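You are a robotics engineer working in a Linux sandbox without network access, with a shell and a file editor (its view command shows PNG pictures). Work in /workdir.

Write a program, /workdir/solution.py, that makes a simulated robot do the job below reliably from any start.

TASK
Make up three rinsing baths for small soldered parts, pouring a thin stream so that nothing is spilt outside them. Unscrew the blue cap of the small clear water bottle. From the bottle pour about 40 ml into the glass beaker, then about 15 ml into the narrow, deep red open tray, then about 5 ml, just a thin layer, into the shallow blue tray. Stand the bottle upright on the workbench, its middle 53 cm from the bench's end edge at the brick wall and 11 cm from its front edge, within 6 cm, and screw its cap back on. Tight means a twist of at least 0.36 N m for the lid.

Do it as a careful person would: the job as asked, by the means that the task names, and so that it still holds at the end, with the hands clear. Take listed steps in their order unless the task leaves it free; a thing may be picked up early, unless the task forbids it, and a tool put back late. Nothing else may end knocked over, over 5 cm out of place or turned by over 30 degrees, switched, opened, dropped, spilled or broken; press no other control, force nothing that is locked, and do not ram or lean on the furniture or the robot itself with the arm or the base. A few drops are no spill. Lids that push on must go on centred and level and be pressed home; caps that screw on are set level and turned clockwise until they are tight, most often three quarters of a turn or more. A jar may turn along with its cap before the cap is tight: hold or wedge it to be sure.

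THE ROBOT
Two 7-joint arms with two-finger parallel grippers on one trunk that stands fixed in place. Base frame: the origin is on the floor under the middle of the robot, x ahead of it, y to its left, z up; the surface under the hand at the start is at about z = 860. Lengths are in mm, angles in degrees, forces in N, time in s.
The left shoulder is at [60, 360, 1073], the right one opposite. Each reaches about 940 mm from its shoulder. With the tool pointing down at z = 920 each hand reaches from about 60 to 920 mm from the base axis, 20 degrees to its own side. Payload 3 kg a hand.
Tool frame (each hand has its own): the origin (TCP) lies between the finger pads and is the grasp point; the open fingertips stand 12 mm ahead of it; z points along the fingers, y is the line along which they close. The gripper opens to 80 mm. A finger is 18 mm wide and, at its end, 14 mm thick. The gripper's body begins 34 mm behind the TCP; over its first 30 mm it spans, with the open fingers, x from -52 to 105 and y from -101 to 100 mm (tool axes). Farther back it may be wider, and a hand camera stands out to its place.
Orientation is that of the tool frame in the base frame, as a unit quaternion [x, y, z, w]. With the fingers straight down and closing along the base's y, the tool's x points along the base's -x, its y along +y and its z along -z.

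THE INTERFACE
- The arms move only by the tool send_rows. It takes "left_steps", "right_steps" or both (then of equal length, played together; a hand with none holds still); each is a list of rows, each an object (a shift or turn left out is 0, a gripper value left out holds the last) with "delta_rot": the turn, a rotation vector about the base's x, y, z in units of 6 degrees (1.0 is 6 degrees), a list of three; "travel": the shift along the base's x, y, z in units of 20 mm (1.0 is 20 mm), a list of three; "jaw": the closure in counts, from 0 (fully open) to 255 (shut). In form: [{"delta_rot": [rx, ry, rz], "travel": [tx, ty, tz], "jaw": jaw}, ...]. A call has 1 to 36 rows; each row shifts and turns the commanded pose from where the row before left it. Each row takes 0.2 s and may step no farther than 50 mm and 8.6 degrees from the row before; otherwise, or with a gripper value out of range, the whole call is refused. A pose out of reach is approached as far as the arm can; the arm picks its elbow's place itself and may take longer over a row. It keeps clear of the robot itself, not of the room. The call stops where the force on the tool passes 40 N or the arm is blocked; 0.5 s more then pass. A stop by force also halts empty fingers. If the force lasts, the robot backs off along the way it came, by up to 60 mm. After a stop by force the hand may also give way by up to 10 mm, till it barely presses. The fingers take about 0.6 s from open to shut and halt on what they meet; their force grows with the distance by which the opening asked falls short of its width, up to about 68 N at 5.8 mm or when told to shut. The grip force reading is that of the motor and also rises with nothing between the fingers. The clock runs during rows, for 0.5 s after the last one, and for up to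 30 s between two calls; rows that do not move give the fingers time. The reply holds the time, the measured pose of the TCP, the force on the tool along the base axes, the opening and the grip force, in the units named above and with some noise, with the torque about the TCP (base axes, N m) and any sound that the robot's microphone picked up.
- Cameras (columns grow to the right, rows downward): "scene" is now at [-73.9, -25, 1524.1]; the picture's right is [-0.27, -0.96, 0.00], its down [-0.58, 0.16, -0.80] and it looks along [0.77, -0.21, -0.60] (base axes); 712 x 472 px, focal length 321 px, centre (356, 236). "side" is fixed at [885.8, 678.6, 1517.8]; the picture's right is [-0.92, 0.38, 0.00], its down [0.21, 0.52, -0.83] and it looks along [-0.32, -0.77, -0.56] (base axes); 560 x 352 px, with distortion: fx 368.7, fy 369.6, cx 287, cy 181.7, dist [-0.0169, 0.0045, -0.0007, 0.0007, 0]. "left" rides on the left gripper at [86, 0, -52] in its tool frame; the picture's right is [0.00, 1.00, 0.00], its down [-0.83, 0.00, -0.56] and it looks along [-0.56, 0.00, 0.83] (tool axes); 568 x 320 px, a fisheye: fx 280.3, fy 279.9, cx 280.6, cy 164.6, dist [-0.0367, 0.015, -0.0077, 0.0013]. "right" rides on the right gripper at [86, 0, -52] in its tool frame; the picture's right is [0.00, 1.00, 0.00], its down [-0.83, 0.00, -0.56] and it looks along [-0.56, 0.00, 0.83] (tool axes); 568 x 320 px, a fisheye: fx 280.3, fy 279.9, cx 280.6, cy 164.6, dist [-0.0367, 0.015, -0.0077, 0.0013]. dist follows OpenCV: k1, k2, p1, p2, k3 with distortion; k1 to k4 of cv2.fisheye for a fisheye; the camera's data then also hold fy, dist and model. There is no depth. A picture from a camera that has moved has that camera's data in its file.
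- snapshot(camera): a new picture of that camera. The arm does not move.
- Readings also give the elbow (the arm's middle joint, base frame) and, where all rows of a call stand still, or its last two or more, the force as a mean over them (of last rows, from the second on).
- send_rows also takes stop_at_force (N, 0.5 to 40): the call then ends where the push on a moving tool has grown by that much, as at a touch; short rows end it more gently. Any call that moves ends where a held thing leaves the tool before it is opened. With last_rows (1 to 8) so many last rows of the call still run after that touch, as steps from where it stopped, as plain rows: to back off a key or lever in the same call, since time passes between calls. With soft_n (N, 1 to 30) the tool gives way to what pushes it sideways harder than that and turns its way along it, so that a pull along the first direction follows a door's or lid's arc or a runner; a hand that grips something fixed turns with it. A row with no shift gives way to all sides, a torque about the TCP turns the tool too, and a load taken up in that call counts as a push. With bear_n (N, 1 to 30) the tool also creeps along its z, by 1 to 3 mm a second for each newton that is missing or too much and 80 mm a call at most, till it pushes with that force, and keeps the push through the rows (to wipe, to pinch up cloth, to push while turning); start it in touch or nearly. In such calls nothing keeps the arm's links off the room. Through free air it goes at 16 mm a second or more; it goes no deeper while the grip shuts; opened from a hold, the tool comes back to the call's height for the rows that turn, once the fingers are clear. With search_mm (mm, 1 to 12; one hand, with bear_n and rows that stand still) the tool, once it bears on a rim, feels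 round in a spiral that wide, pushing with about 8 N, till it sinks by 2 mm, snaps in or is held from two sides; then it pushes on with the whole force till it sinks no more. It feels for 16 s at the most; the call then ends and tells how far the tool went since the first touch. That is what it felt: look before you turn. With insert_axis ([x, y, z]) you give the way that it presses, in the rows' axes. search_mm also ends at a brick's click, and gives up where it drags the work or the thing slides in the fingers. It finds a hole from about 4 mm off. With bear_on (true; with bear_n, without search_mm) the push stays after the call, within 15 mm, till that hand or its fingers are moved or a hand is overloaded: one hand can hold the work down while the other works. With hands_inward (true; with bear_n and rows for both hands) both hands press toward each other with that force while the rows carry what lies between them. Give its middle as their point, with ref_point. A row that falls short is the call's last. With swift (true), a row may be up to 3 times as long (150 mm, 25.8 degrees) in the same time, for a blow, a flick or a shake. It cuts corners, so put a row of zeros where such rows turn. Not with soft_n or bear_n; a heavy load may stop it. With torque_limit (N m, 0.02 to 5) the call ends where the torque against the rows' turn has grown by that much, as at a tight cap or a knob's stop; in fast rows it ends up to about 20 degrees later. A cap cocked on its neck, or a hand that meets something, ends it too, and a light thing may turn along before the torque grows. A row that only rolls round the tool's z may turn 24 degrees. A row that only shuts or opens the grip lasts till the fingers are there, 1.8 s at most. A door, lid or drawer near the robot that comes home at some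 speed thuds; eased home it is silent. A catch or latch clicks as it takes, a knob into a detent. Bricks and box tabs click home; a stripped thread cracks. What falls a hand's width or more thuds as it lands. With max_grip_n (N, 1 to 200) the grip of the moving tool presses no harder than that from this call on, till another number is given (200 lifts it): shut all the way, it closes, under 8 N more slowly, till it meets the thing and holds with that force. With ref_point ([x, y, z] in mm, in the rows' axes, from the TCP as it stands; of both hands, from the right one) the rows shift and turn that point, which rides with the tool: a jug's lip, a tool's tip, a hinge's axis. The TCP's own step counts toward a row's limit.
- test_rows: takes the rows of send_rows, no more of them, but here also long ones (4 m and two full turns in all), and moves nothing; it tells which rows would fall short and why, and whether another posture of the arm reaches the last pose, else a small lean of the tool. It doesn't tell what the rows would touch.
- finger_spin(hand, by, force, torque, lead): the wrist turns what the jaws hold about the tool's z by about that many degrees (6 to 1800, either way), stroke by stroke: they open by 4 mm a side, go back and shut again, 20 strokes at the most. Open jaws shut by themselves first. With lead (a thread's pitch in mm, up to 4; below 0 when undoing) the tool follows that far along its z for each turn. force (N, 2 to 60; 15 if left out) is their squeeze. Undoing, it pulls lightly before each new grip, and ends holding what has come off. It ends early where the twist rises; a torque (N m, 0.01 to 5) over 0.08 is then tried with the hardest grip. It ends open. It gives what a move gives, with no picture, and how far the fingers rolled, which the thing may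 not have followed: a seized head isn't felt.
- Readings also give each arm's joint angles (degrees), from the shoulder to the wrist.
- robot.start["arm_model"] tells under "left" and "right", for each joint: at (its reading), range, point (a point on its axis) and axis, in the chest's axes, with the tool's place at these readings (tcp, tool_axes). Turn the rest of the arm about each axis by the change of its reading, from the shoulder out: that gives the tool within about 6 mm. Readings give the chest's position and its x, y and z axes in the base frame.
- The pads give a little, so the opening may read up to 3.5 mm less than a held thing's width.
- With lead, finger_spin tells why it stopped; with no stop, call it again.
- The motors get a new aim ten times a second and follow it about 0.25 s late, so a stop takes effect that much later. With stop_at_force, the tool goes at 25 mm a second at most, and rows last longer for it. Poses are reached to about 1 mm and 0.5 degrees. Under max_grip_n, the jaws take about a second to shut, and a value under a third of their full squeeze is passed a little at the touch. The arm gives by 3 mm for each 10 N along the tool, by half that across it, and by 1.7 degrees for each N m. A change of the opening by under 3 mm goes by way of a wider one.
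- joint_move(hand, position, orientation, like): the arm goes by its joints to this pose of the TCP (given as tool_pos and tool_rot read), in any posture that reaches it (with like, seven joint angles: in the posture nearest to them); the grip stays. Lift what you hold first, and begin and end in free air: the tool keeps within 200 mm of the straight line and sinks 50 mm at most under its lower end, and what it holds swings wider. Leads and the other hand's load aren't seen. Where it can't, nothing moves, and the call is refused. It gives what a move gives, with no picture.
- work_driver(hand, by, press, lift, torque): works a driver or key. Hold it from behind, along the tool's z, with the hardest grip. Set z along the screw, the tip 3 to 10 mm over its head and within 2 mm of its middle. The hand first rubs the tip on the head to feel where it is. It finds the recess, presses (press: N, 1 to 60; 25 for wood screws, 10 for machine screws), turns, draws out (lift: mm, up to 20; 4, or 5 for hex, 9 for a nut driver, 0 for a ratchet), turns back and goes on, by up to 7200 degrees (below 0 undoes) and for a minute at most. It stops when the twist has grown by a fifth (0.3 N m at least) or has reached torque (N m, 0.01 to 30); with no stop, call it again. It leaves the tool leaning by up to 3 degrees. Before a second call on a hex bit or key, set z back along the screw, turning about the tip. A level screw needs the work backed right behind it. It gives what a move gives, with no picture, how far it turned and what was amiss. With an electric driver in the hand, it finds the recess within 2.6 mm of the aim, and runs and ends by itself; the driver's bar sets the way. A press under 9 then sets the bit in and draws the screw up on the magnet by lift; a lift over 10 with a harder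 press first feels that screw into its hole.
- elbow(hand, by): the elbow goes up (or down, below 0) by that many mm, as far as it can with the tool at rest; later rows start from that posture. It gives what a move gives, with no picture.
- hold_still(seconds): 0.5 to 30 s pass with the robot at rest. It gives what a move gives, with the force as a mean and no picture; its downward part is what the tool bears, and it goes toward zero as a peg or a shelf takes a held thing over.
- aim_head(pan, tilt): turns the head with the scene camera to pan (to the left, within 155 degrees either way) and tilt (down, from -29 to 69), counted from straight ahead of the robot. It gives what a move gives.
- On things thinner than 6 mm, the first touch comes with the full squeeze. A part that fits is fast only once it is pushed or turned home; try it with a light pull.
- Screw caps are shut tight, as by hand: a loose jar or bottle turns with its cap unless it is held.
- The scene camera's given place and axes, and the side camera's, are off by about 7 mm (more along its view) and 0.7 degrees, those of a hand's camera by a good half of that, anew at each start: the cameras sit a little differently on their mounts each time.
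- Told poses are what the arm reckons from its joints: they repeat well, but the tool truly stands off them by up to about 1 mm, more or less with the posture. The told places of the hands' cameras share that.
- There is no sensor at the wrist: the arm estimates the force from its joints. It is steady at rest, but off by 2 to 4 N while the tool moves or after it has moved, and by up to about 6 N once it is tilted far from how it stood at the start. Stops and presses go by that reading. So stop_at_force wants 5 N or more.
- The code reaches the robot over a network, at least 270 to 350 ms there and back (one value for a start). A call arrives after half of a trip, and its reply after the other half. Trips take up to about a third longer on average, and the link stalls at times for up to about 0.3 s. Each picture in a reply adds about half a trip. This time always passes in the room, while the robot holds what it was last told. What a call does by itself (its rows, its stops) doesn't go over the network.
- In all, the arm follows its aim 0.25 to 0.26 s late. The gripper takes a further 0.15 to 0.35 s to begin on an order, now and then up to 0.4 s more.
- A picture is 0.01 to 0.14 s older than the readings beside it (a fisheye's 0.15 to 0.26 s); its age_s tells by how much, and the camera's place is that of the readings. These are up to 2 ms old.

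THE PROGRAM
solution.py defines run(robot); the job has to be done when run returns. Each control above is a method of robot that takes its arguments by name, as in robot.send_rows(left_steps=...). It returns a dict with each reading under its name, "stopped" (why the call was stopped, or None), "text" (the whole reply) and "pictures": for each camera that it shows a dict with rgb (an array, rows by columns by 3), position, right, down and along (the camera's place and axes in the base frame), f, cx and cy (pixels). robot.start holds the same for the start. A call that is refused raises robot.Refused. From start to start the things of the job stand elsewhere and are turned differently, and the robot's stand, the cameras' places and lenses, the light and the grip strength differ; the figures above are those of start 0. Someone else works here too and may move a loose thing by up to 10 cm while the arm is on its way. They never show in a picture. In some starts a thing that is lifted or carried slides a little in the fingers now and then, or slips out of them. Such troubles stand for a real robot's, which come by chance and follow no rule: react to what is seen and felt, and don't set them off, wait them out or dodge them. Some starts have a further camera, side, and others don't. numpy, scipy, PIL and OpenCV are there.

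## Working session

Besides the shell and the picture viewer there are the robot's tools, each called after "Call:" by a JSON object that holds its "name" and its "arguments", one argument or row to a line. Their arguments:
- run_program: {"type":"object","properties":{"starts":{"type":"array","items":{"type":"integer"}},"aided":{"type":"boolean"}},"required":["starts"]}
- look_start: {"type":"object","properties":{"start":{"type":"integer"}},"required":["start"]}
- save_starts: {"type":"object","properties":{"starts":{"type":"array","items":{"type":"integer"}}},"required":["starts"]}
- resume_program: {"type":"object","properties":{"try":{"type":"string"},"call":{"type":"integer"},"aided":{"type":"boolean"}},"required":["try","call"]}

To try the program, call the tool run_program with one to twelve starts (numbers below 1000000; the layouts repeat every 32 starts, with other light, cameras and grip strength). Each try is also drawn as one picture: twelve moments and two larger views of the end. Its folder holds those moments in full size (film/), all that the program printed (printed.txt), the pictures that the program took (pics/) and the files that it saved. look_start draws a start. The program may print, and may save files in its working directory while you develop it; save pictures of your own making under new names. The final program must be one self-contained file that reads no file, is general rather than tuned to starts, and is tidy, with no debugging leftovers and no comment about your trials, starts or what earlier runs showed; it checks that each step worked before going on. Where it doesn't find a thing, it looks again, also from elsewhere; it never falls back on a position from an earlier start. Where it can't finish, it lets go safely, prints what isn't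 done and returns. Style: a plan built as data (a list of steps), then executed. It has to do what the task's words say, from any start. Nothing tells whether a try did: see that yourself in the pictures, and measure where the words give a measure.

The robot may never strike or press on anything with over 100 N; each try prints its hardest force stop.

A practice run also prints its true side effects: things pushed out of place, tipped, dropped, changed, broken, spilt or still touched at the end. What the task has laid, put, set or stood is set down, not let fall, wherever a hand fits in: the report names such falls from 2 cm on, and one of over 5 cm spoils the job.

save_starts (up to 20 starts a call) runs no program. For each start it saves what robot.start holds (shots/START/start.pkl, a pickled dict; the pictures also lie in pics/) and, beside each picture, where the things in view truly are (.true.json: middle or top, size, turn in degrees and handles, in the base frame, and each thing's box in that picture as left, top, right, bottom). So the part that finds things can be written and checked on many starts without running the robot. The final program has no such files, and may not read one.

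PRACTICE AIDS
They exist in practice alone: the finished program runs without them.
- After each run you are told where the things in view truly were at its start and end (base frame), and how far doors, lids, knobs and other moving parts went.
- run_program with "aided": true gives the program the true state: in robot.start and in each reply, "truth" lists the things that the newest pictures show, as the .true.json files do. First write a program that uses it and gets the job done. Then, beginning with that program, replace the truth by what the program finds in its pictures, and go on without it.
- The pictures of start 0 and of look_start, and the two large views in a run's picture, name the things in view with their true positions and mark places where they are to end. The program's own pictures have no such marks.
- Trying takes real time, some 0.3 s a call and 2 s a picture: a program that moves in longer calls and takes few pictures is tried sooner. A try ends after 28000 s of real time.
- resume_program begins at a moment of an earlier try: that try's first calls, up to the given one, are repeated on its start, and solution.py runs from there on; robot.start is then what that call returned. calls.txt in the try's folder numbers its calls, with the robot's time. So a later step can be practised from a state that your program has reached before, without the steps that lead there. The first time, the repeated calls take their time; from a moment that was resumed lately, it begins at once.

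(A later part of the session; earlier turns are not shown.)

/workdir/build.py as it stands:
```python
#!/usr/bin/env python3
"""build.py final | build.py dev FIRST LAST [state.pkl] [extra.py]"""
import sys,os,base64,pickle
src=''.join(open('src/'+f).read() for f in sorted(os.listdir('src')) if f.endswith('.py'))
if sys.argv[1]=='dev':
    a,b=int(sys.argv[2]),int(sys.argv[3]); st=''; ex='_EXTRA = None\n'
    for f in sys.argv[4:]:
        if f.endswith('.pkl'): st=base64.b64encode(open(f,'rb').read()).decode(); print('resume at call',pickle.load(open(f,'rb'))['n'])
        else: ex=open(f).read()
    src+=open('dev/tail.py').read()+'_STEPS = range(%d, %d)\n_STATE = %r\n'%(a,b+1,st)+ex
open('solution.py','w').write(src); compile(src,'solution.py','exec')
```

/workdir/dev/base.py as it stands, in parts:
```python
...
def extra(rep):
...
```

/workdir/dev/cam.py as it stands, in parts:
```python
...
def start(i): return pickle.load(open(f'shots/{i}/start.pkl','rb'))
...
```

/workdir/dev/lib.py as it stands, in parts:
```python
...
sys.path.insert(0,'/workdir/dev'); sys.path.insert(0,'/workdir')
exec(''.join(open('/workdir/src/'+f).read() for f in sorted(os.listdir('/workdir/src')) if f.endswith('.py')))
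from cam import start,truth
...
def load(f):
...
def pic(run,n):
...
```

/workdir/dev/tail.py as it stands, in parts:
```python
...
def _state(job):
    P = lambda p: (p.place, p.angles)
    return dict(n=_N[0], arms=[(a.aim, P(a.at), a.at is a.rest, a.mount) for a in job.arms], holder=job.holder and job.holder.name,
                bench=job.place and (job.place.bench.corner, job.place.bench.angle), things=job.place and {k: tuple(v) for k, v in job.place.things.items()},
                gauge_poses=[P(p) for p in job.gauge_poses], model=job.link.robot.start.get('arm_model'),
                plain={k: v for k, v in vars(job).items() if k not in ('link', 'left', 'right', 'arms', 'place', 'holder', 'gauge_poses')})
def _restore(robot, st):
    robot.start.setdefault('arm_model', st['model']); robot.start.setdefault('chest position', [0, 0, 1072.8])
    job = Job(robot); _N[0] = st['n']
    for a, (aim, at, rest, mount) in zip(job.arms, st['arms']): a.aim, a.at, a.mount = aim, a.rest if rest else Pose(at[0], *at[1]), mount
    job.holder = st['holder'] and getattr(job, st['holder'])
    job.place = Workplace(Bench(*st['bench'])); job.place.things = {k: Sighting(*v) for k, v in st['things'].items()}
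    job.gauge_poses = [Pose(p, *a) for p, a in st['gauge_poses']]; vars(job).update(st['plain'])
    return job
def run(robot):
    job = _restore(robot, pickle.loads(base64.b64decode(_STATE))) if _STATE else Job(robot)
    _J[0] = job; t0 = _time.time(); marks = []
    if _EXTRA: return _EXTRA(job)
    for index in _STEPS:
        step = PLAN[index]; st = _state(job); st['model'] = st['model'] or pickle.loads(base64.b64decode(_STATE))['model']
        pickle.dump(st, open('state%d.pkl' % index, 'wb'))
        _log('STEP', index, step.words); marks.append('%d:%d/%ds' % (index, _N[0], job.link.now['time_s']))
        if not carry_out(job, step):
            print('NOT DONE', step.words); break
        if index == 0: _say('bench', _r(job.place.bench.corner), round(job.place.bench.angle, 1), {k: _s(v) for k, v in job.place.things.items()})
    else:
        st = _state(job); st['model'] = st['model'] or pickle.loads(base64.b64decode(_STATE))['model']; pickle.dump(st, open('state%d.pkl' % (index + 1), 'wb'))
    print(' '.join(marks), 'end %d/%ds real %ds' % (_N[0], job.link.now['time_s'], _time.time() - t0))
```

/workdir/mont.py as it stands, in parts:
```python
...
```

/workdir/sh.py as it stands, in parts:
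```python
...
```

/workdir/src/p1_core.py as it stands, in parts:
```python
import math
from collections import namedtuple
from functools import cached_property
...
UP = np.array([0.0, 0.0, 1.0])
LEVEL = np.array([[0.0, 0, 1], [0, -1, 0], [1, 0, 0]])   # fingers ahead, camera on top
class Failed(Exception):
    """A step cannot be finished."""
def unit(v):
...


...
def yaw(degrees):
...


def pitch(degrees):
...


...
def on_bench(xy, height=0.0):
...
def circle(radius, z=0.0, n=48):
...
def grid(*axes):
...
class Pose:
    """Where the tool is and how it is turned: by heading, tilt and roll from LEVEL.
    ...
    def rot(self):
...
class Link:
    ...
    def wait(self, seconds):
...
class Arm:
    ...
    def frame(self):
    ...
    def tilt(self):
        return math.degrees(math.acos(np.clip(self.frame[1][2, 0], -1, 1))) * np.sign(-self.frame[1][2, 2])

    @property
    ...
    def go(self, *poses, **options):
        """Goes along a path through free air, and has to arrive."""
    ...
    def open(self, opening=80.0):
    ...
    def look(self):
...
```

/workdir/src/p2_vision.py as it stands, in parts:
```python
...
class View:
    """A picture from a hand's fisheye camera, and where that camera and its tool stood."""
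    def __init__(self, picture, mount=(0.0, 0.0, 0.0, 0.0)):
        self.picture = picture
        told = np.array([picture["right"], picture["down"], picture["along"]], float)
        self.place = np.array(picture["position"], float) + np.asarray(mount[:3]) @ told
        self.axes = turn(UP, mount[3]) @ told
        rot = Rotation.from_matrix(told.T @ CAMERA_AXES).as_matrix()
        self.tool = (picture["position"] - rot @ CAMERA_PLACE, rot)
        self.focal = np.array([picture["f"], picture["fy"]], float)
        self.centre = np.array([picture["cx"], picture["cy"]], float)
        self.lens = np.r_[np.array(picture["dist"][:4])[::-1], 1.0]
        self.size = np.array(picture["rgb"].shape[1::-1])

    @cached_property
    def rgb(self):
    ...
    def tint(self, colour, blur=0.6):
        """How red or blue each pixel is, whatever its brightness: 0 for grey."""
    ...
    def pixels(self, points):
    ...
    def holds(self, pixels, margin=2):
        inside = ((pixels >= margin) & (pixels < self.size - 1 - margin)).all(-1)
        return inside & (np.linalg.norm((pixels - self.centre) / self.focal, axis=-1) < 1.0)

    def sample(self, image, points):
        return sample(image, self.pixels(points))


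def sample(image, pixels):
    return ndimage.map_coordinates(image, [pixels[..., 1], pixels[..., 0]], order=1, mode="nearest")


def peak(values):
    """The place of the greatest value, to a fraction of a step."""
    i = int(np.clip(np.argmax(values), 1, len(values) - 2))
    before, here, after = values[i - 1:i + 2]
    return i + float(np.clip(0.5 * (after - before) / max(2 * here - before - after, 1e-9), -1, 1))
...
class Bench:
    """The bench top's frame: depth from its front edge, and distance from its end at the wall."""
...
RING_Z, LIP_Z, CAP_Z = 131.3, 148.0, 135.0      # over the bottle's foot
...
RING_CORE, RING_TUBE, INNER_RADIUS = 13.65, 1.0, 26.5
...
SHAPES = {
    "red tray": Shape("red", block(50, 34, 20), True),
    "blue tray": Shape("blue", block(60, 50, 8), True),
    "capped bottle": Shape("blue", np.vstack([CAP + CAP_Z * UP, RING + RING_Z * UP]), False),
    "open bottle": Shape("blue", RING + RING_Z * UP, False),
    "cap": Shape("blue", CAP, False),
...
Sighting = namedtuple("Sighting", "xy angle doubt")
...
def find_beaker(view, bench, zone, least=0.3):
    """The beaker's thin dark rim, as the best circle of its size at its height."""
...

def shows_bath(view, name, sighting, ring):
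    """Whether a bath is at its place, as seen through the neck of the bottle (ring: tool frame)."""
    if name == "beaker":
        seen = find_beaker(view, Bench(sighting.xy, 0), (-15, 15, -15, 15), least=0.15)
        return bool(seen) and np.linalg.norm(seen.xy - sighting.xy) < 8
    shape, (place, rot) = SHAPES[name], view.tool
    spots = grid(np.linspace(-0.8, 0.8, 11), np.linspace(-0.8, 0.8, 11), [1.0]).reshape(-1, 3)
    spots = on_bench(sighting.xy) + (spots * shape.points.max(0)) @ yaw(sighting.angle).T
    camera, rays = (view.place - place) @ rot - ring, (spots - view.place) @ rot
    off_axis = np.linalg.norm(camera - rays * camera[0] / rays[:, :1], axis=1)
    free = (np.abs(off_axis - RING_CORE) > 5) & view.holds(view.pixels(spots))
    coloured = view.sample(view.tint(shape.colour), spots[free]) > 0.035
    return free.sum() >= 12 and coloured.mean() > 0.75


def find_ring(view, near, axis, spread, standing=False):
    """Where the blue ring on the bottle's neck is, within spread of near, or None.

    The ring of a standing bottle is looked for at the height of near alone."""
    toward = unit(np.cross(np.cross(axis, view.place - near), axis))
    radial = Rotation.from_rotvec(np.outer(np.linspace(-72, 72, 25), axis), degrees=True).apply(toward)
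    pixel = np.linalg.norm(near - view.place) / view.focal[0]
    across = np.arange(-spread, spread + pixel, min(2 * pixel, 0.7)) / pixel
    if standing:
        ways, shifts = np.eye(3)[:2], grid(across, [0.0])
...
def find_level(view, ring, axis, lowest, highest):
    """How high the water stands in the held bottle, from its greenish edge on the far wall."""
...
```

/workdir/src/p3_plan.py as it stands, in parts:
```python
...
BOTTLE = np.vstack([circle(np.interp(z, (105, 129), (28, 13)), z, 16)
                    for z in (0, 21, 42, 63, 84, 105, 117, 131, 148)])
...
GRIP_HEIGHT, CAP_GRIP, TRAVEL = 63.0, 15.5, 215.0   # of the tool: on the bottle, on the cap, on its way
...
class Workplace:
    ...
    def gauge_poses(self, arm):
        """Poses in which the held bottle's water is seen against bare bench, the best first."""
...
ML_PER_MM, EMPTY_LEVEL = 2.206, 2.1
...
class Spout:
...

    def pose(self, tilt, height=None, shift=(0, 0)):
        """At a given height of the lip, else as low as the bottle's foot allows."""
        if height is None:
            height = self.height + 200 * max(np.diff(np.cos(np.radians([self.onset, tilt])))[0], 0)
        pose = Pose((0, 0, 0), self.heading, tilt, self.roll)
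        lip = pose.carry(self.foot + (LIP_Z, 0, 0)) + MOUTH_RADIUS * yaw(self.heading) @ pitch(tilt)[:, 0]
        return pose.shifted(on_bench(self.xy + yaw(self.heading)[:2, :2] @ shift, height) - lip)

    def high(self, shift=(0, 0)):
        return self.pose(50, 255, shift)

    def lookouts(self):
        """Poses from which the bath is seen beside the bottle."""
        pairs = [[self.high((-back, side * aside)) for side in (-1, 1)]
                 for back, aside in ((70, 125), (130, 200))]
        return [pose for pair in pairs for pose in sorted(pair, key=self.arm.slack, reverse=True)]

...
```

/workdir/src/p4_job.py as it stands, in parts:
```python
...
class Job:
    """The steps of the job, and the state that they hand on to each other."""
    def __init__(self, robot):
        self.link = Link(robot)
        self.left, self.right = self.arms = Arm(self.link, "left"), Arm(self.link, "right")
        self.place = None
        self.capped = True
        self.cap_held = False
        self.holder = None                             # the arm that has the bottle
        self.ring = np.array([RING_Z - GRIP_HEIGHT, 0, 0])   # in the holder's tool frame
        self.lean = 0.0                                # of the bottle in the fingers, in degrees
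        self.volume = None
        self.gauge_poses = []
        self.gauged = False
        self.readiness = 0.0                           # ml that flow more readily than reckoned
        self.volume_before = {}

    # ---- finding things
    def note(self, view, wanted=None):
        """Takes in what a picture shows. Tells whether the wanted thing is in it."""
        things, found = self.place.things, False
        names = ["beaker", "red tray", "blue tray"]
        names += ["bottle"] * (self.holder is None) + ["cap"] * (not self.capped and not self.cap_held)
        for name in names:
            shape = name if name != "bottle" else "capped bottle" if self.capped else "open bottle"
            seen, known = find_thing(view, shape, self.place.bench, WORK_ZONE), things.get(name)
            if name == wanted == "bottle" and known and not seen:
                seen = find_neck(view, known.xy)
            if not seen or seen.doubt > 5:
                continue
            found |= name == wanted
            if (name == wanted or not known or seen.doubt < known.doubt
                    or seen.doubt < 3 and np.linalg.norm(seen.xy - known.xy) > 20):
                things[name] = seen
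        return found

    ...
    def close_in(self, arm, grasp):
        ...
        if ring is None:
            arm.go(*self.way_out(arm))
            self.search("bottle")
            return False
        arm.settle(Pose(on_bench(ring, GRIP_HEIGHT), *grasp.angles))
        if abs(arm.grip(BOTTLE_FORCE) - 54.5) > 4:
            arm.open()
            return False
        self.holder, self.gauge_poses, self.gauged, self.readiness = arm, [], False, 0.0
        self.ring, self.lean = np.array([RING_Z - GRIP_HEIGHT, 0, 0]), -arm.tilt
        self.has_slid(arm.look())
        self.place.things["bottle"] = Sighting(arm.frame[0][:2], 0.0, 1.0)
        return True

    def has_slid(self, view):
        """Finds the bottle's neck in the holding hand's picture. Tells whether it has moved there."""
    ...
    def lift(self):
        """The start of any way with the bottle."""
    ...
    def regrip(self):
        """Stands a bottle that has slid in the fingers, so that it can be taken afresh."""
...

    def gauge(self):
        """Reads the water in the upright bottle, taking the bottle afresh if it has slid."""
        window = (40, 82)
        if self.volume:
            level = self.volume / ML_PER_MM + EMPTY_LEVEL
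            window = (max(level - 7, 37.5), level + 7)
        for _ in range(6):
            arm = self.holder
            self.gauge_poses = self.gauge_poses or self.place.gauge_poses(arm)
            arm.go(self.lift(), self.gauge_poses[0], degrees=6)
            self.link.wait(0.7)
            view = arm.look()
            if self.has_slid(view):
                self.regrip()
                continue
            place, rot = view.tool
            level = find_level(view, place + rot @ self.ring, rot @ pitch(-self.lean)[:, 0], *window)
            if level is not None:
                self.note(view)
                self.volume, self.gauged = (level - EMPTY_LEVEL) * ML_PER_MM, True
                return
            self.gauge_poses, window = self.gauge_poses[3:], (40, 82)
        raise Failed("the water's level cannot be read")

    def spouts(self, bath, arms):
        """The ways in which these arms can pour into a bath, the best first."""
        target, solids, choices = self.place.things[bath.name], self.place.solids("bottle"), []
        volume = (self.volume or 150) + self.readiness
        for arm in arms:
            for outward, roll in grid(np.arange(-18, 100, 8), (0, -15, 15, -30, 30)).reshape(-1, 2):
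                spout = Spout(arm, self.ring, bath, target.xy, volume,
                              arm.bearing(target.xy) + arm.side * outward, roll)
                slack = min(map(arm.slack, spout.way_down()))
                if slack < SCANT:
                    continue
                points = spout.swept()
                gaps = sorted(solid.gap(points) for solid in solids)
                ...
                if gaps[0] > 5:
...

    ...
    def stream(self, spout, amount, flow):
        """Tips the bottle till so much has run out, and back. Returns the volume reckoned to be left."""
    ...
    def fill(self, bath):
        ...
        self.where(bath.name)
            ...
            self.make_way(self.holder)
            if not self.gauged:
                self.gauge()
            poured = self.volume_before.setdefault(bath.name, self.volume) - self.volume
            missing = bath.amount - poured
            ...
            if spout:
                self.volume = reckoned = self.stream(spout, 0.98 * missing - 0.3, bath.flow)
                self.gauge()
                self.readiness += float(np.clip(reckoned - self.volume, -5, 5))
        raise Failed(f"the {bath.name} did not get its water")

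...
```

View /workdir/v/a.png

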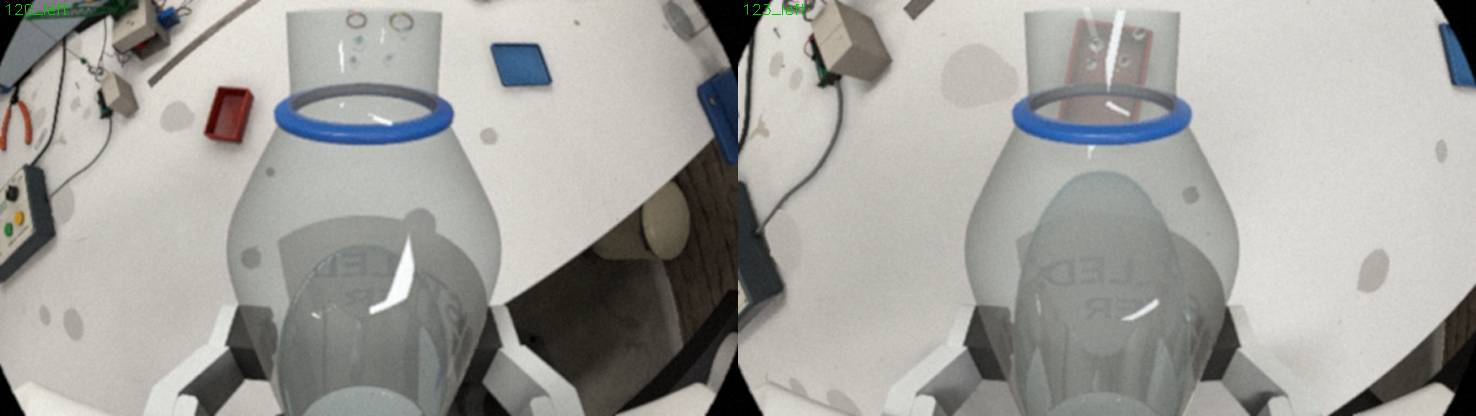

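```bash
cd /workdir && python3 sh.py v/a.png 3 0.85 runs/015_start7/pics/0{65,69,71,74,78,81}_right.png
cat > dev/t8.py <<'E'
exec(open('/workdir/dev/lib.py').read())
for run,n,cam,xy,ang in (('015_start20',123,'left',(811.0,236.4),-37),('015_start7',74,'right',(746.4,152.5),-47)):
    st=pickle.load(open('runs/%s/state5.pkl'%run,'rb'))
    v=View(pic(run,(n,cam)),st['arms'][cam=='right'][3])
    shape=SHAPES['red tray']
    spots = grid(np.linspace(-1.4, 1.4, 15), np.linspace(-1.4, 1.4, 11), [1.0]).reshape(-1, 3)
    spots = on_bench(xy) + (spots * shape.points.max(0)) @ yaw(ang).T
    print(np.round(1000*v.sample(v.tint('red'),spots)).astype(int).reshape(15,11))
E
python3 dev/t8.py
```

```text
[[  -5   -6   -7   -6   -6  -10   -7   -6   -6   -7   -7]
 [  -7   -6  -68 -234 -303 -305 -302 -341 -363 -379 -376]
 [-343 -327 -300 -350 -340 -298 -234 -189 -165 -210 -272]
 [-327 -203  -56   15   13   20   20   12   31   -7  -18]
 [ -10   -1    9   -7   -3   24   21   14   14  -27  -18]
 [ -25  -15   -5  -11  -26  -34  -29  -21  -14  -20   -8]
 [ -30  -21  -20   -9   -9   13   19   14   44   -9   -5]
 [  -7   -2   14   17    7   18    7   15   36   -4   -7]
 [  -7    3   13    1    3    2    1   13   33   -7   -8]
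 [  -5    1   13    9    2    2   -9   11   37   -7   -7]
 [  -4    2   -1   -1   -7   -6   -3    5   38   -9   -8]
 [  -7   -1   -1   12   -2    4   17    6   31   -7   -8]
 [  -6   -8   -5   -6  -13   -9   -7   -7   -8   -5   -6]
 [  -6   -7   -6   -5  -10   -5   -5   -5   -2    1   -2]
 [  -3   -1   -2   -2   -2   -2   -3   -5   -4   -2   -3]]
[[  -6   -7   -6 -258 -318 -303   -8   -7   -9  -18  -18]
 [  -5   -1   -6 -388 -332  -56   -7   -8  -28  -11  -10]
 [  -5    4 -194 -328 -261   49   59    2  -22   -9   -8]
 [   2   13 -368 -321  -47   19  -10  -22   26  -10   -8]
 [  -2    4 -380 -269   26   12  -15  -11   29   -8   -8]
 [  -2 -107 -319 -166   -4  -23  -26    6   28   -8   -8]
 [   3 -142 -256 -115  -19  -27   11    8   37   -7   -7]
 [  17   51 -221 -162   42   47   18   15   35   -9   -6]
 [   9   71  184  163  189  178   42   16   47   -9   -7]
 [   8   95  145  146  169  173  212  377   52   -7  -10]
 [  12   74  138  118  138  169  221  438  432    3   -8]
 [   1   17  519  459  455  447  407  473  480    0   -1]
 [   5    2    2    3    3    2    3    3    1    2    1]
 [  -1   -1    2    3    3    5    5    1    2    2    3]
 [   0    1    2    2    1    3    1    3    2    2   -1]]
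```

View /workdir/v/a.png

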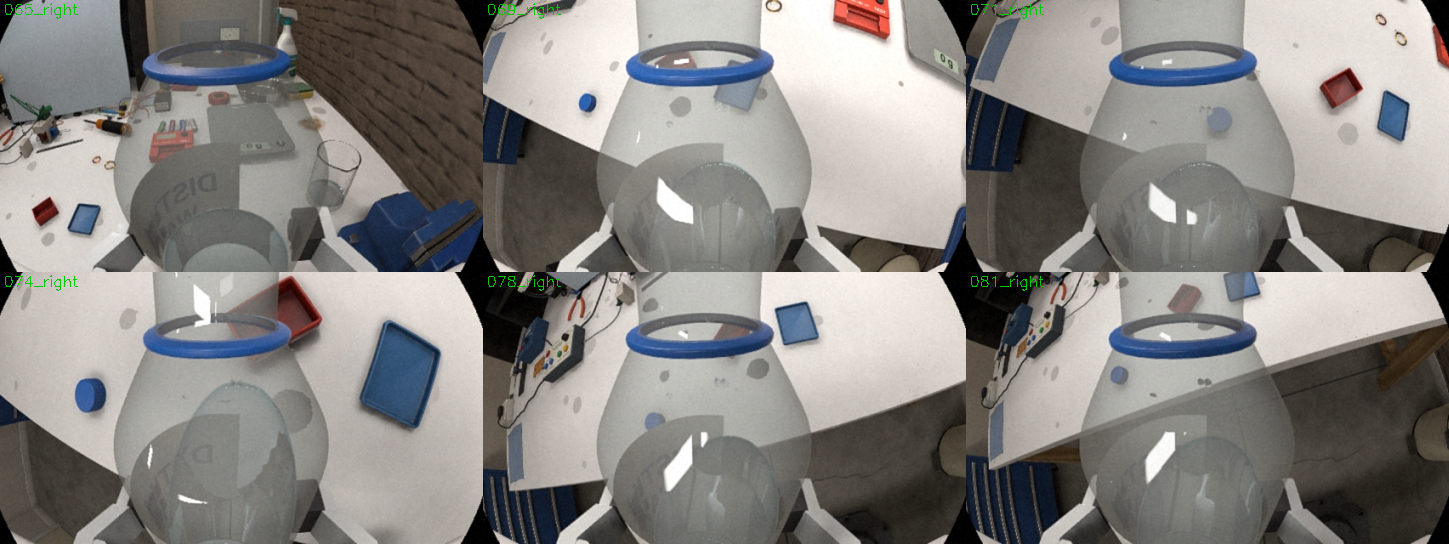

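```bash
cd /workdir && for r in 015_start20 015_start7; do echo $r; grep -E "find_ring|find_level|stream|STEP|find_mount" runs/$r/log.txt | head -42 | cut -c1-130; done
cat > dev/t9.py <<'E'
exec(open('/workdir/dev/lib.py').read())
for run,ns in (('015_start20',[(22,'right'),(48,'right'),(65,'right'),(113,'left'),(117,'left')]),('015_start7',[(22,'right'),(48,'right'),(65,'right')])):
    for n in ns:
        v=View(pic(run,n)); R=v.tool[1]
        print(run,n,'pitch %.2f side %.2f'%(np.degrees(-np.arcsin(R[2,2])),np.degrees(np.arcsin(R[2,1]))), np.round(v.tool[0],1))
s=start(0)
print([(j['range']) for j in s['arm_model']['right']] if isinstance(s['arm_model']['right'],list) else s['arm_model']['right']['range'])
E
python3 dev/t9.py
```

```text
015_start20
   0    0.0 STEP 0 find the bench and the things on it
   4    5.7   find_mount [0.3, 2.5, -2.7, 0.3]
   9   15.1   find_mount [0.3, 2.2, -1.7, -0.4]
   9   15.1 STEP 1 take hold of the bottle
  15   29.3   find_ring ([641.5, -38.3, 991.8], [68.81, 0.74, 9.28])
  18   33.2   find_ring ([642.0, -37.0, 991.8], [67.57, 0.48, -0.39])
  18   33.2 STEP 2 unscrew the cap
  29   67.7 STEP 3 lay the cap aside
  34   80.6 STEP 4 pour 40 ml into the beaker
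  37   85.0   find_ring ([508.9, -156.4, 1143.2], [67.31, 0.33, -0.58])
  37   85.0   find_level (np.float64(71.09), np.float64(152.2))
  42   94.6   find_ring ([709.5, -384.6, 1038.8], [67.47, 0.3, -0.89])
  46  116.0   stream from 152.2 want 38.9 reck 38.9 lean 0.32 ready 0.0 err 0.05 [36, 29]
  49  121.7   find_ring ([508.4, -157.0, 1142.2], [67.33, 0.32, -0.58])
  49  121.7   find_level (np.float64(56.54), np.float64(120.1))
  54  131.2   find_ring ([704.8, -386.2, 1053.0], [67.43, 0.28, -0.79])
  58  144.5   stream from 120.1 want 7.5 reck 7.5 lean 0.32 ready -5.0 err 0.27 [9, 15]
  61  150.1   find_ring ([508.4, -156.2, 1142.4], [67.36, 0.29, -0.62])
  61  150.1   find_level (np.float64(55.33), np.float64(117.4))
  66  159.5   find_ring ([705.2, -386.6, 1055.8], [67.41, 0.27, -0.73])
  70  173.6   stream from 117.4 want 4.8 reck 4.9 lean 0.32 ready -9.8 err -0.11 [9, 18]
  73  179.2   find_ring ([507.7, -156.3, 1142.8], [67.44, 0.29, -0.78])
  73  179.2   find_level (np.float64(53.38), np.float64(113.1))
  73  179.2 STEP 5 pour 15 ml into the red tray
  75  182.5   find_ring ([647.8, -16.0, 1142.2], [67.52, 0.26, -0.95])
  82  201.4   find_ring ([648.9, -14.3, 991.3], [-83.92, -3.82, 98.0])
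  86  207.2   find_ring ([647.5, -15.3, 991.1], [68.82, 2.49, 10.6])
  89  211.4   find_ring ([647.9, -14.5, 991.0], [68.15, -0.03, 1.24])
  92  216.3   find_ring ([548.9, 123.8, 1143.3], [68.1, -0.03, 1.29])
  92  216.3   find_level (np.float64(51.74), np.float64(109.5))
  97  227.0   find_ring ([785.5, 249.8, 972.1], [68.01, -0.02, 1.4])
 103  237.0   find_ring ([784.8, 249.6, 972.9], [68.02, -0.01, 1.37])
 109  247.0   find_ring ([784.1, 249.4, 972.0], [68.02, -0.0, 1.36])
 115  256.9   find_ring ([783.5, 248.3, 972.5], [68.05, 0.01, 1.29])
 121  266.8   find_ring ([786.2, 250.5, 971.9], [68.02, 0.04, 1.37])
 127  276.7   find_ring ([786.3, 250.2, 972.3], [68.09, 0.03, 1.23])
 133  286.5   find_ring ([785.8, 250.1, 972.3], [68.05, 0.05, 1.3])
 139  296.4   find_ring ([786.0, 250.8, 972.2], [68.07, 0.05, 1.27])
 145  307.0   find_ring ([649.0, -15.2, 1142.8], [68.16, 0.08, 1.07])
 152  325.3   find_ring ([649.5, -14.6, 991.3], [-82.98, -2.74, 95.22])
 156  331.1   find_ring ([648.4, -15.1, 991.1], [68.19, 1.38, 11.78])
 159  335.3   find_ring ([649.1, -15.0, 991.5], [68.15, 0.4, 0.6])
015_start7
   0    0.0 STEP 0 find the bench and the things on it
   4    5.3   find_mount [-0.4, 0.3, -4.5, -0.0]
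   9   14.9   find_mount [5.1, 2.5, 7.2, 0.3]
   9   14.9 STEP 1 take hold of the bottle
  15   29.6   find_ring ([674.3, -76.7, 992.4], [69.21, 1.71, 8.58])
  18   33.7   find_ring ([674.7, -76.3, 992.2], [68.51, 0.62, -0.96])
  18   33.7 STEP 2 unscrew the cap
  29   66.9 STEP 3 lay the cap aside
  34   79.9 STEP 4 pour 40 ml into the beaker
  37   84.2   find_ring ([558.0, -163.9, 1144.0], [68.62, 0.58, -1.32])
  37   84.2   find_level (np.float64(70.2), np.float64(150.2))
  42   93.7   find_ring ([729.7, -325.7, 1040.2], [68.66, 0.69, -1.42])
  46  116.3   stream from 150.2 want 38.9 reck 38.1 lean 0.00 ready 0.0 err -0.22 [36, 36]
  49  121.9   find_ring ([556.6, -163.8, 1143.6], [68.61, 0.64, -1.39])
  49  121.9   find_level (np.float64(53.1), np.float64(112.5))
  49  121.9 STEP 5 pour 15 ml into the red tray
  56  134.8   find_ring ([718.0, 149.6, 971.2], [68.42, 0.67, -1.24])
  73  166.8   find_ring ([719.4, 149.0, 971.8], [68.25, 0.71, -1.27])
  79  178.2   find_ring ([657.5, -103.8, 1143.7], [68.26, 0.76, -1.41])
  90  202.2   find_ring ([655.9, -104.4, 990.6], [67.66, 1.92, 9.6])
  93  206.5   find_ring ([656.2, -103.8, 990.8], [67.93, 0.34, 1.15])
  96  211.8   find_ring ([639.7, 155.9, 1142.7], [67.94, 0.34, 1.1])
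  96  211.8   find_level (np.float64(52.76), np.float64(111.8))
 101  223.7   find_ring ([722.2, 169.5, 970.9], [67.77, 0.36, 1.25])
 107  233.7   find_ring ([722.1, 169.5, 970.3], [67.58, 0.42, 1.6])
 113  243.6   find_ring ([722.4, 169.7, 970.7], [67.61, 0.43, 1.55])
 119  253.6   find_ring ([723.0, 169.6, 972.2], [67.81, 0.4, 1.18])
 125  263.6   find_ring ([722.7, 168.8, 971.7], [67.81, 0.41, 1.18])
 131  273.9   find_ring ([722.4, 169.6, 972.0], [67.81, 0.42, 1.18])
 137  283.9   find_ring ([721.5, 169.7, 971.6], [67.77, 0.44, 1.27])
 143  293.9   find_ring ([721.6, 169.8, 971.0], [67.8, 0.44, 1.21])
 149  305.0   find_ring ([659.8, -63.4, 1141.5], [67.64, 0.41, 1.52])
 156  323.5   find_ring ([658.9, -63.6, 991.3], [-82.45, -1.48, 92.93])
 160  330.1   find_ring ([660.1, -63.8, 990.8], [68.41, 2.0, 12.54])
 163  334.2   find_ring ([660.0, -63.4, 990.8], [67.96, 0.48, -0.51])
 166  339.3   find_ring ([638.8, 155.6, 1142.3], [68.04, 0.5, -0.59])
 166  339.3   find_level (np.float64(52.3), np.float64(110.8))
 171  350.1   find_ring ([722.4, 169.9, 971.9], [67.87, 0.52, -0.46])
 177  360.1   find_ring ([722.8, 169.7, 971.7], [67.87, 0.51, -0.44])
 183  370.1   find_ring ([722.4, 169.5, 971.8], [67.82, 0.53, -0.36])
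 189  380.0   find_ring ([722.5, 169.5, 971.9], [67.88, 0.52, -0.45])
 195  390.0   find_ring ([721.9, 168.8, 971.9], [67.85, 0.57, -0.39])
015_start20 (22, 'right') pitch -0.02 side 0.37 [642.4 -37.  924.2]
015_start20 (48, 'right') pitch 0.21 side 0.24 [ 509.2 -156.4 1075.9]
015_start20 (65, 'right') pitch -0.03 side -0.26 [ 509.1 -156.4 1074.8]
015_start20 (113, 'left') pitch -0.19 side -0.16 [646.9 -14.3 922.9]
015_start20 (117, 'left') pitch -0.05 side -0.13 [ 547.7  123.8 1075.2]
015_start7 (22, 'right') pitch 0.06 side 0.25 [675.6 -76.1 923.6]
015_start7 (48, 'right') pitch 0.13 side 0.28 [ 559.2 -163.9 1075.4]
015_start7 (65, 'right') pitch -0.03 side 0.37 [ 558.  -163.8 1075. ]
[[-164.0, 164.0], [-99.0, 99.0], [-164.0, 164.0], [6.0, 174.0], [-164.0, 164.0], [-33.0, 179.0], [-209.0, 119.0]]
```

```bash
cd /workdir && python3 - <<'E'
import re
def sub(f,a,b):
    s=open(f).read(); assert s.count(a)==1,(f,a,s.count(a)); open(f,'w').write(s.replace(a,b))
c,v,p,j=['src/'+f for f in ('p1_core.py','p2_vision.py','p3_plan.py','p4_job.py')]
sub(c,"""        return math.degrees(math.acos(np.clip(self.frame[1][2, 0], -1, 1))) * np.sign(-self.frame[1][2, 2])
""","""        return math.degrees(math.acos(np.clip(self.frame[1][2, 0], -1, 1)))
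""")
sub(v,"""        self.size = np.array(picture["rgb"].shape[1::-1])
""","""        self.size = np.array(picture["rgb"].shape[1::-1])
        self.hidden = np.zeros(self.size[::-1], np.uint8)
""")
sub(v,"""        inside = ((pixels >= margin) & (pixels < self.size - 1 - margin)).all(-1)
        return inside & (np.linalg.norm((pixels - self.centre) / self.focal, axis=-1) < 1.0)
""","""        inside = ((pixels >= margin) & (pixels < self.size - 1 - margin)).all(-1)
        inside &= np.linalg.norm((pixels - self.centre) / self.focal, axis=-1) < 1.0
        return inside & (sample(self.hidden, pixels) == 0)

    def outline(self, points):
        return cv2.convexHull(self.pixels(points).astype(np.float32))[:, 0]

    def without(self, *bodies):
        \"\"\"The same view, less what these convex bodies (points in the tool frame) cover.\"\"\"
        view, (place, rot) = copy.copy(self), self.tool
        view.hidden = self.hidden.copy()
        for body in bodies:
            cv2.fillConvexPoly(view.hidden, self.outline(place + body @ rot.T).round().astype(np.int32), 1)
        return view
""")
sub(c,"import math\n","import copy\nimport math\n")
s=open(v).read()
a=s.index("def shows_bath"); b=s.index("def find_ring")
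s=s[:a]+'''def shows_bath(view, name, sighting, ring):
    """Whether a bath is at its place, as seen through the neck of the bottle (ring: tool frame)."""
    if name == "beaker":
        seen = find_beaker(view, Bench(sighting.xy, 0), (-15, 15, -15, 15), least=0.15)
        return bool(seen) and np.linalg.norm(seen.xy - sighting.xy) < 8
    shape, middle = SHAPES[name], on_bench(sighting.xy)
    corners = view.outline(middle + shape.points @ yaw(sighting.angle).T)
    sides = np.roll(corners, -1, axis=0) - corners
    edge = np.vstack([corner + np.outer(np.arange(3, length - 3, 4) / length, side)
                      for corner, side, length in zip(corners, sides, np.linalg.norm(sides, axis=1))])
    outward = unit(np.gradient(edge, axis=0))[:, ::-1] * (1, -1)
    hoop = ring + circle(RING_CORE) @ LEVEL
    view = view.without(*(point + 2.0 * np.vstack([np.eye(3), -np.eye(3)]) for point in hoop))
    shifts = grid(np.arange(-90, 91, 3), np.arange(-90, 91, 3)).reshape(-1, 1, 2)
    inside, outside = edge - 3 * outward + shifts, edge + 4 * outward + shifts
    tint = view.tint(shape.colour, 1.5)
    steps = np.clip((sample(tint, inside) - sample(tint, outside)) / 0.02, -1, 1)
    score = (steps * (view.holds(inside) & view.holds(outside))).mean(1)
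    pixel = np.linalg.norm(middle - view.place) / view.focal[0]
    print('score',score.max(),shifts[score.argmax()]*pixel, np.sort(score[np.linalg.norm(shifts[:,0]-shifts[score.argmax()],axis=1)>20])[-1])
    return score.max() > 0.25 and np.linalg.norm(shifts[score.argmax()]) * pixel < 7


'''+s[b:]
open(v,'w').write(s)
E
cat > dev/t8.py <<'E'
exec(open('/workdir/dev/lib.py').read())
import time
for run,n,cam,name,xy,ang,ring in (('015_start20',123,'left','red tray',(811.0,236.4),-37,(68.0,0,1.4)),('015_start20',129,'left','red tray',(811.0,236.4),-37,(68.0,0,1.4)),('015_start7',74,'right','red tray',(746.4,152.5),-47,(68.4,.7,-1.2)),('015_start7',74,'right','blue tray',(737.3,58.2),-7,(68.4,.7,-1.2)),
    ('015_start7',127,'left','red tray',(743.5,149.8),-47,(67.8,.4,1.3)),('015_start7',69,'right','blue tray',(737.3,58.2),-7,(68.4,.7,-1.2)),('015_start20',123,'left','blue tray',(811.0,236.4),-37,(68.0,0,1.4)),('015_start20',55,'right','red tray',(720,-400),-37,(67.4,0.3,-0.9)),('015_start20',55,'right','blue tray',(720,-400),-37,(67.4,0.3,-0.9))):
    st=pickle.load(open('runs/%s/state5.pkl'%run,'rb'))
    v=View(pic(run,(n,cam)),st['arms'][cam=='right'][3]); t=time.time()
    print(run,n,name,shows_bath(v,name,Sighting(np.array(xy),ang,1),np.array(ring)),round(time.time()-t,2))
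E
python3 dev/t8.py
```

```text
score 0.6366679 [[1.8789239 1.8789239]] 0.38990763
015_start20 123 red tray True 0.12
score 0.6203338 [[1.88728527 1.88728527]] 0.35561627
015_start20 129 red tray True 0.1
score 0.64013726 [[0.        1.7221663]] 0.35793963
015_start7 74 red tray True 0.11
score 1.0 [[-1.8695461  0.       ]] 0.522473
015_start7 74 blue tray True 0.11
score 0.76079273 [[-3.72633032  1.86316516]] 0.5405632
015_start7 127 red tray True 0.09
score 0.6350496 [[0. 0.]] 0.2763376
015_start7 69 blue tray True 0.07
score 0.29357228 [[-11.27354342   3.75784781]] 0.26706052
015_start20 123 blue tray False 0.11
score 0.3230198 [[68.42429407 32.94503048]] 0.19533557
015_start20 55 red tray False 0.07
score 0.2662174 [[38.01349671 65.89006096]] 0.20469844
015_start20 55 blue tray False 0.09
```

```bash
cd /workdir && cat > dev/ed.py <<'E'
c,v,p,j=['/workdir/src/'+f for f in ('p1_core.py','p2_vision.py','p3_plan.py','p4_job.py')]
t='/workdir/dev/tail.py'
def sub(f,a,b):
    s=open(f).read(); assert s.count(a)==1,(f,a,s.count(a)); open(f,'w').write(s.replace(a,b))
def between(f,a,b,new):
    s=open(f).read(); assert s.count(a)==1,(f,a,s.count(a)); i=s.index(a); k=s.index(b,i+1); open(f,'w').write(s[:i]+new+s[k:])
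E
python3 - <<'E'
exec(open('dev/ed.py').read())
between(v,"    print('score'","    return score.max() > 0.25","")
sub(v,"score.max() > 0.25 and","score.max() > 0.35 and")
sub(j,"""        things, found = self.place.things, False
""","""        things, found = self.place.things, False
        if self.holder and np.linalg.norm(view.tool[0] - self.holder.frame[0]) < 5:
            bottle = self.ring + (BOTTLE - RING_Z * UP) @ LEVEL
            view = view.without(bottle[BOTTLE[:, 2] <= RING_Z], bottle[BOTTLE[:, 2] > RING_Z - 1])
""")
sub(j,"""        self.ring, self.lean = np.array([RING_Z - GRIP_HEIGHT, 0, 0]), -arm.tilt
        self.has_slid(arm.look())
""","""        self.ring = np.array([RING_Z - GRIP_HEIGHT, 0, 0])
        self.lean = math.degrees(math.asin(arm.frame[1][2, 2]))
        self.has_slid(arm.look())
""")
sub(j,"self.holder, self.gauge_poses, self.gauged, self.readiness = arm, [], False, 0.0","self.holder, self.gauge_poses, self.proven = arm, [], False")
sub(j,"""        self.volume = None
        self.gauge_poses = []
        self.gauged = False
""","""        self.volume = None
        self.gauged = False                            # the volume is read, not reckoned
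        self.gauge_poses = []
        self.gauge_offset = {arm: 0.0 for arm in self.arms}
        self.proven = False                            # this grip has poured before
""")
between(j,"    def gauge(self):","    def spouts(",'''    def gauge(self):
        """Reads the water in the upright bottle, taking the bottle afresh if it has slid.

        Each grip reads a little differently, so one that finds the volume known is set by it."""
        window = (40, 82)
        if self.volume:
            level = self.volume / ML_PER_MM + EMPTY_LEVEL
            window = (max(level - 7, 37.5), level + 7)
        for _ in range(6):
            arm = self.holder
            self.gauge_poses = self.gauge_poses or self.place.gauge_poses(arm)
            arm.go(self.lift(), self.gauge_poses[0], degrees=6)
            self.link.wait(0.7)
            view = arm.look()
            if self.has_slid(view):
                self.regrip()
                continue
            place, rot = view.tool
            level = find_level(view, place + rot @ self.ring, rot @ pitch(-self.lean)[:, 0], *window)
            if level is not None:
                self.note(view)
                reading = (level - EMPTY_LEVEL) * ML_PER_MM
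                if self.gauged:
                    self.gauge_offset[arm] = self.volume - reading
                self.volume, self.gauged = reading + self.gauge_offset[arm], True
                return
            self.gauge_poses, window = self.gauge_poses[3:], (40, 82)
        raise Failed("the water's level cannot be read")

''')
sub(j,"""            if not self.gauged:
                self.gauge()
            poured""","""            if not (self.gauged and self.gauge_poses):
                self.gauge()
            poured""")
sub(j,"""                self.volume = reckoned = self.stream(spout, 0.98 * missing - 0.3, bath.flow)
                self.gauge()
                self.readiness += float(np.clip(reckoned - self.volume, -5, 5))
""","""                self.volume = reckoned = self.stream(spout, missing - (0.3 if self.proven else 1.0), bath.flow)
                self.proven = True
                self.gauge()
                self.readiness += float(np.clip(reckoned - self.volume, -5, 5))
""")
sub(j,"np.arange(-18, 100, 8)","np.arange(-10, 100, 8)")
sub(p,'''    def pose(self, tilt, height=None, shift=(0, 0)):
        """At a given height of the lip, else as low as the bottle's foot allows."""
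''','''    def pose(self, tilt, height=None, shift=(0, 0), roll=None):
        """At a given height of the lip, else as low as the bottle's foot allows."""
''')
sub(p,"pose = Pose((0, 0, 0), self.heading, tilt, self.roll)","pose = Pose((0, 0, 0), self.heading, tilt, self.roll if roll is None else roll)")
sub(p,'''    def high(self, shift=(0, 0)):
        return self.pose(50, 255, shift)
''','''    def high(self):
        return self.pose(50, 255)
''')
sub(p,"[[self.high((-back, side * aside)) for side in (-1, 1)]","[[self.pose(50, 255, (-back, side * aside), roll=0) for side in (-1, 1)]")
# dev tail: several states, picked by the robot's time
sub(t,"    job = _restore(robot, pickle.loads(base64.b64decode(_STATE))) if _STATE else Job(robot)\n",
"""    global ATTEMPTS
    ATTEMPTS = _ATTEMPTS
    sts = [pickle.loads(base64.b64decode(s)) for s in _STATE]
    off = lambda st: sum(np.linalg.norm(np.array(robot.start[h + '_tool_pos']) - a[0][0]) for h, a in zip(('left', 'right'), st['arms']))
    st0 = min(sts, key=off) if sts else None
    job = _restore(robot, st0) if st0 else Job(robot)
""")
s=open(t).read().replace("pickle.loads(base64.b64decode(_STATE))['model']","st0['model']")
s=s.replace("if k not in ('link', 'left', 'right', 'arms', 'place', 'holder', 'gauge_poses')})","if k not in ('link', 'left', 'right', 'arms', 'place', 'holder', 'gauge_poses', 'gauge_offset')}, offs=[job.gauge_offset[a] for a in job.arms])")
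s=s.replace("vars(job).update(st['plain'])","vars(job).update(st['plain']); job.gauge_offset = dict(zip(job.arms, st.get('offs', (0, 0))))\n    if 'offs' not in st: job.lean = 0.0; job.readiness = 0.0 if job.readiness > -5 else -3.5")
open(t,'w').write(s)
open('build.py','w').write('''#!/usr/bin/env python3
"""build.py final | build.py dev FIRST LAST [state.pkl ...] [extra.py] [a=ATTEMPTS]"""
import sys,os,base64,pickle
src=''.join(open('src/'+f).read() for f in sorted(os.listdir('src')) if f.endswith('.py'))
if sys.argv[1]=='dev':
    a,b=int(sys.argv[2]),int(sys.argv[3]); st=[]; ex='_EXTRA = None\\n'; att=3
    for f in sys.argv[4:]:
        if f.endswith('.pkl'): st.append(base64.b64encode(open(f,'rb').read()).decode()); print(f,'resume at call',pickle.load(open(f,'rb'))['n'])
        elif f.startswith('a='): att=int(f[2:])
        else: ex=open(f).read()
    src+=open('dev/tail.py').read()+'_STEPS = range(%d, %d)\\n_ATTEMPTS = %d\\n_STATE = %r\\n'%(a,b+1,att,st)+ex
open('solution.py','w').write(src); compile(src,'solution.py','exec')
''')
E
python3 build.py dev 5 10 runs/015_start20/state5.pkl runs/015_start7/state5.pkl a=1; head -3 runs/015_start7/calls.txt; sed -n '47,52p' runs/015_start7/calls.txt | cut -c1-150
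cat > dev/t8.py <<'E'
exec(open('/workdir/dev/lib.py').read())
st=pickle.load(open('runs/015_start7/state5.pkl','rb'))
v=View(pic('015_start7',(71,'right')),st['arms'][1][3])
bottle = np.array([68.4,.7,-1.2]) + (BOTTLE - RING_Z * UP) @ LEVEL
w = v.without(bottle[BOTTLE[:, 2] <= RING_Z], bottle[BOTTLE[:, 2] > RING_Z - 1])
im=v.picture['rgb'][:,:,::-1].copy(); im[w.hidden>0,1]//=2; cv2.imwrite('v/a.png',im)
E
python3 dev/t8.py
```

```text
runs/015_start20/state5.pkl resume at call 73
runs/015_start7/state5.pkl resume at call 49
1 2.2 s send_rows
2 2.5 s snapshot
3 5.3 s send_rows
47 120.3 s send_rows
48 121.9 s hold_still
49 122.2 s snapshot
50 123.5 s test_rows
51 126.9 s send_rows
52 127.3 s snapshot
```

View /workdir/v/a.png

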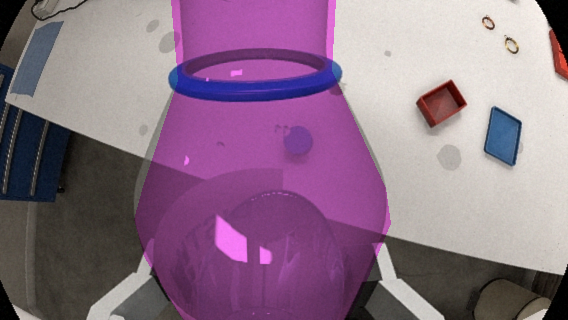

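Call:
{"name": "resume_program", "arguments": {
  "try": "015_start20",
  "call": 73
}}

```text
start 20: the program crashed; ended at 202 s after 9 calls; force stops 0; side effects: none; picture: runs/016_start20/film.png
truly, at the start (base frame, mm): water bottle middle [642.0, -39.0, 934.0], turned 53.0 degrees; lab beaker middle [715.0, -414.0, 907.0], turned -58.0 degrees; small red tray middle [809.0, 235.0, 870.0], turned -127.0 degrees; blue load tray middle [734.0, -49.0, 864.0], turned -109.0 degrees; workbench right end top [730.0, -220.0, 860.0], turned -90.0 degrees; lid middle [642.0, -39.0, 1003.0], turned 53.0 degrees; vice jaw middle [494.0, -420.0, 930.0], slid to 0.0 (shut 0.0, open 80.0); vice screw bar middle [420.0, -420.0, 906.0], turned to 0.0 degrees (shut 0.0, open 200.0); copper wire coil middle [853.0, 82.0, 862.0], turned 90.0 degrees; solder coil middle [923.0, 345.0, 917.0], turned -118.0 degrees; brass wire coil middle [830.0, 44.0, 862.0], turned 130.0 degrees; crane boom middle [970.0, 296.0, 952.0], turned to -0.0 degrees (shut 0.0, open 360.0)
truly, at the end (base frame, mm): water bottle middle [649.0, -16.0, 934.0], turned 53.0 degrees; lab beaker middle [715.0, -414.0, 907.0], turned -58.0 degrees; small red tray middle [809.0, 235.0, 870.0], turned -127.0 degrees; blue load tray middle [734.0, -49.0, 864.0], turned -109.0 degrees; workbench right end top [730.0, -220.0, 860.0], turned -90.0 degrees; vice jaw middle [494.0, -420.0, 930.0], slid to 0.0 (shut 0.0, open 80.0); vice screw bar middle [420.0, -420.0, 906.0], turned to 0.0 degrees (shut 0.0, open 200.0); brass wire coil middle [830.0, 44.0, 862.0], turned 130.0 degrees; copper wire coil middle [853.0, 82.0, 862.0], turned 90.0 degrees; lid middle [609.0, 303.0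, 868.0], turned 2.0 degrees; cell tester middle [865.0, -95.0, 871.0], turned -90.0 degrees; test button middle [885.0, -122.0, 884.0], slid to -0.0 (shut 0.0, open 3.0); AA cell middle [946.0, -62.0, 867.0], turned -6.0 degrees
truly, parts that move: vice jaw slides from 0 (shut) to 80 (open) mm: 0 at the start, 0 to 0 on the way, 0 at the end; vice screw bar turns from 0 (shut) to 200 (open) degrees: 0 at the start, 0 to 0 on the way, 0 at the end; crane boom turns from 0 (shut) to 360 (open) degrees: -0 at the start, -0 to -0 on the way, -0 at the end; parts scale tare button slides from 0 (shut) to 2 (open) mm: -0 at the start, -0 to -0 on the way, -0 at the end; test button slides from 0 (shut) to 3 (open) mm: -0 at the start, -0 to -0 on the way, -0 at the end; hook down button slides from 0 (shut) to 3 (open) mm: -0 at the start, -0 to -0 on the way, -0 at the end
Traceback (most recent call last):
  File "solution.py", line 1606, in run
    if not carry_out(job, step):
           ~~~~~~~~~^^^^^^^^^^^
  File "solution.py", line 1506, in carry_out
    step.action(job, *step.arguments)
    ~~~~~~~~~~~^^^^^^^^^^^^^^^^^^^^^^
  File "solution.py", line 1410, in fill
    self.hold(ways[0].arm)
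    ~~~~~~~~~^^^^^^^^^^^^^
  File "solution.py", line 1070, in hold
    elif self.close_in(arm, grasp):
         ~~~~~~~~~~~~~^^^^^^^^^^^^
  File "solution.py", line 1081, in close_in
    if not self.note(arm.look(), "bottle"):
           ~~~~~~~~~^^^^^^^^^^^^^^^^^^^^^^
  File "solution.py", line 972, in note
    seen = find_neck(view, known.xy)
  File "solution.py", line 1551, in g
    r = f(*a, **k); (_say if loud else _log)('  ' + name, show(r, *a)); return r
  File "solution.py", line 694, in find_neck
    if unit(way)[2] > -0.2 or not view.holds(view.pixels(near), 20):
                                  ~~~~~~~~~~^^^^^^^^^^^^^^^^^^^^^^^
  File "solution.py", line 344, in holds
    return inside & (sample(self.hidden, pixels) == 0)
                     ~~~~~~^^^^^^^^^^^^^^^^^^^^^
  File "solution.py", line 362, in sample
    return ndimage.map_coordinates(image, [pixels[..., 1], pixels[..., 0]], order=1, mode="nearest")
           ~~~~~~~~~~~~~~~~~~~~~~~^^^^^^^^^^^^^^^^^^^^^^^^^^^^^^^^^^^^^^^^^^^^^^^^^^^^^^^^^^^^^^^^^^
RuntimeError: input and output rank must be > 0
```

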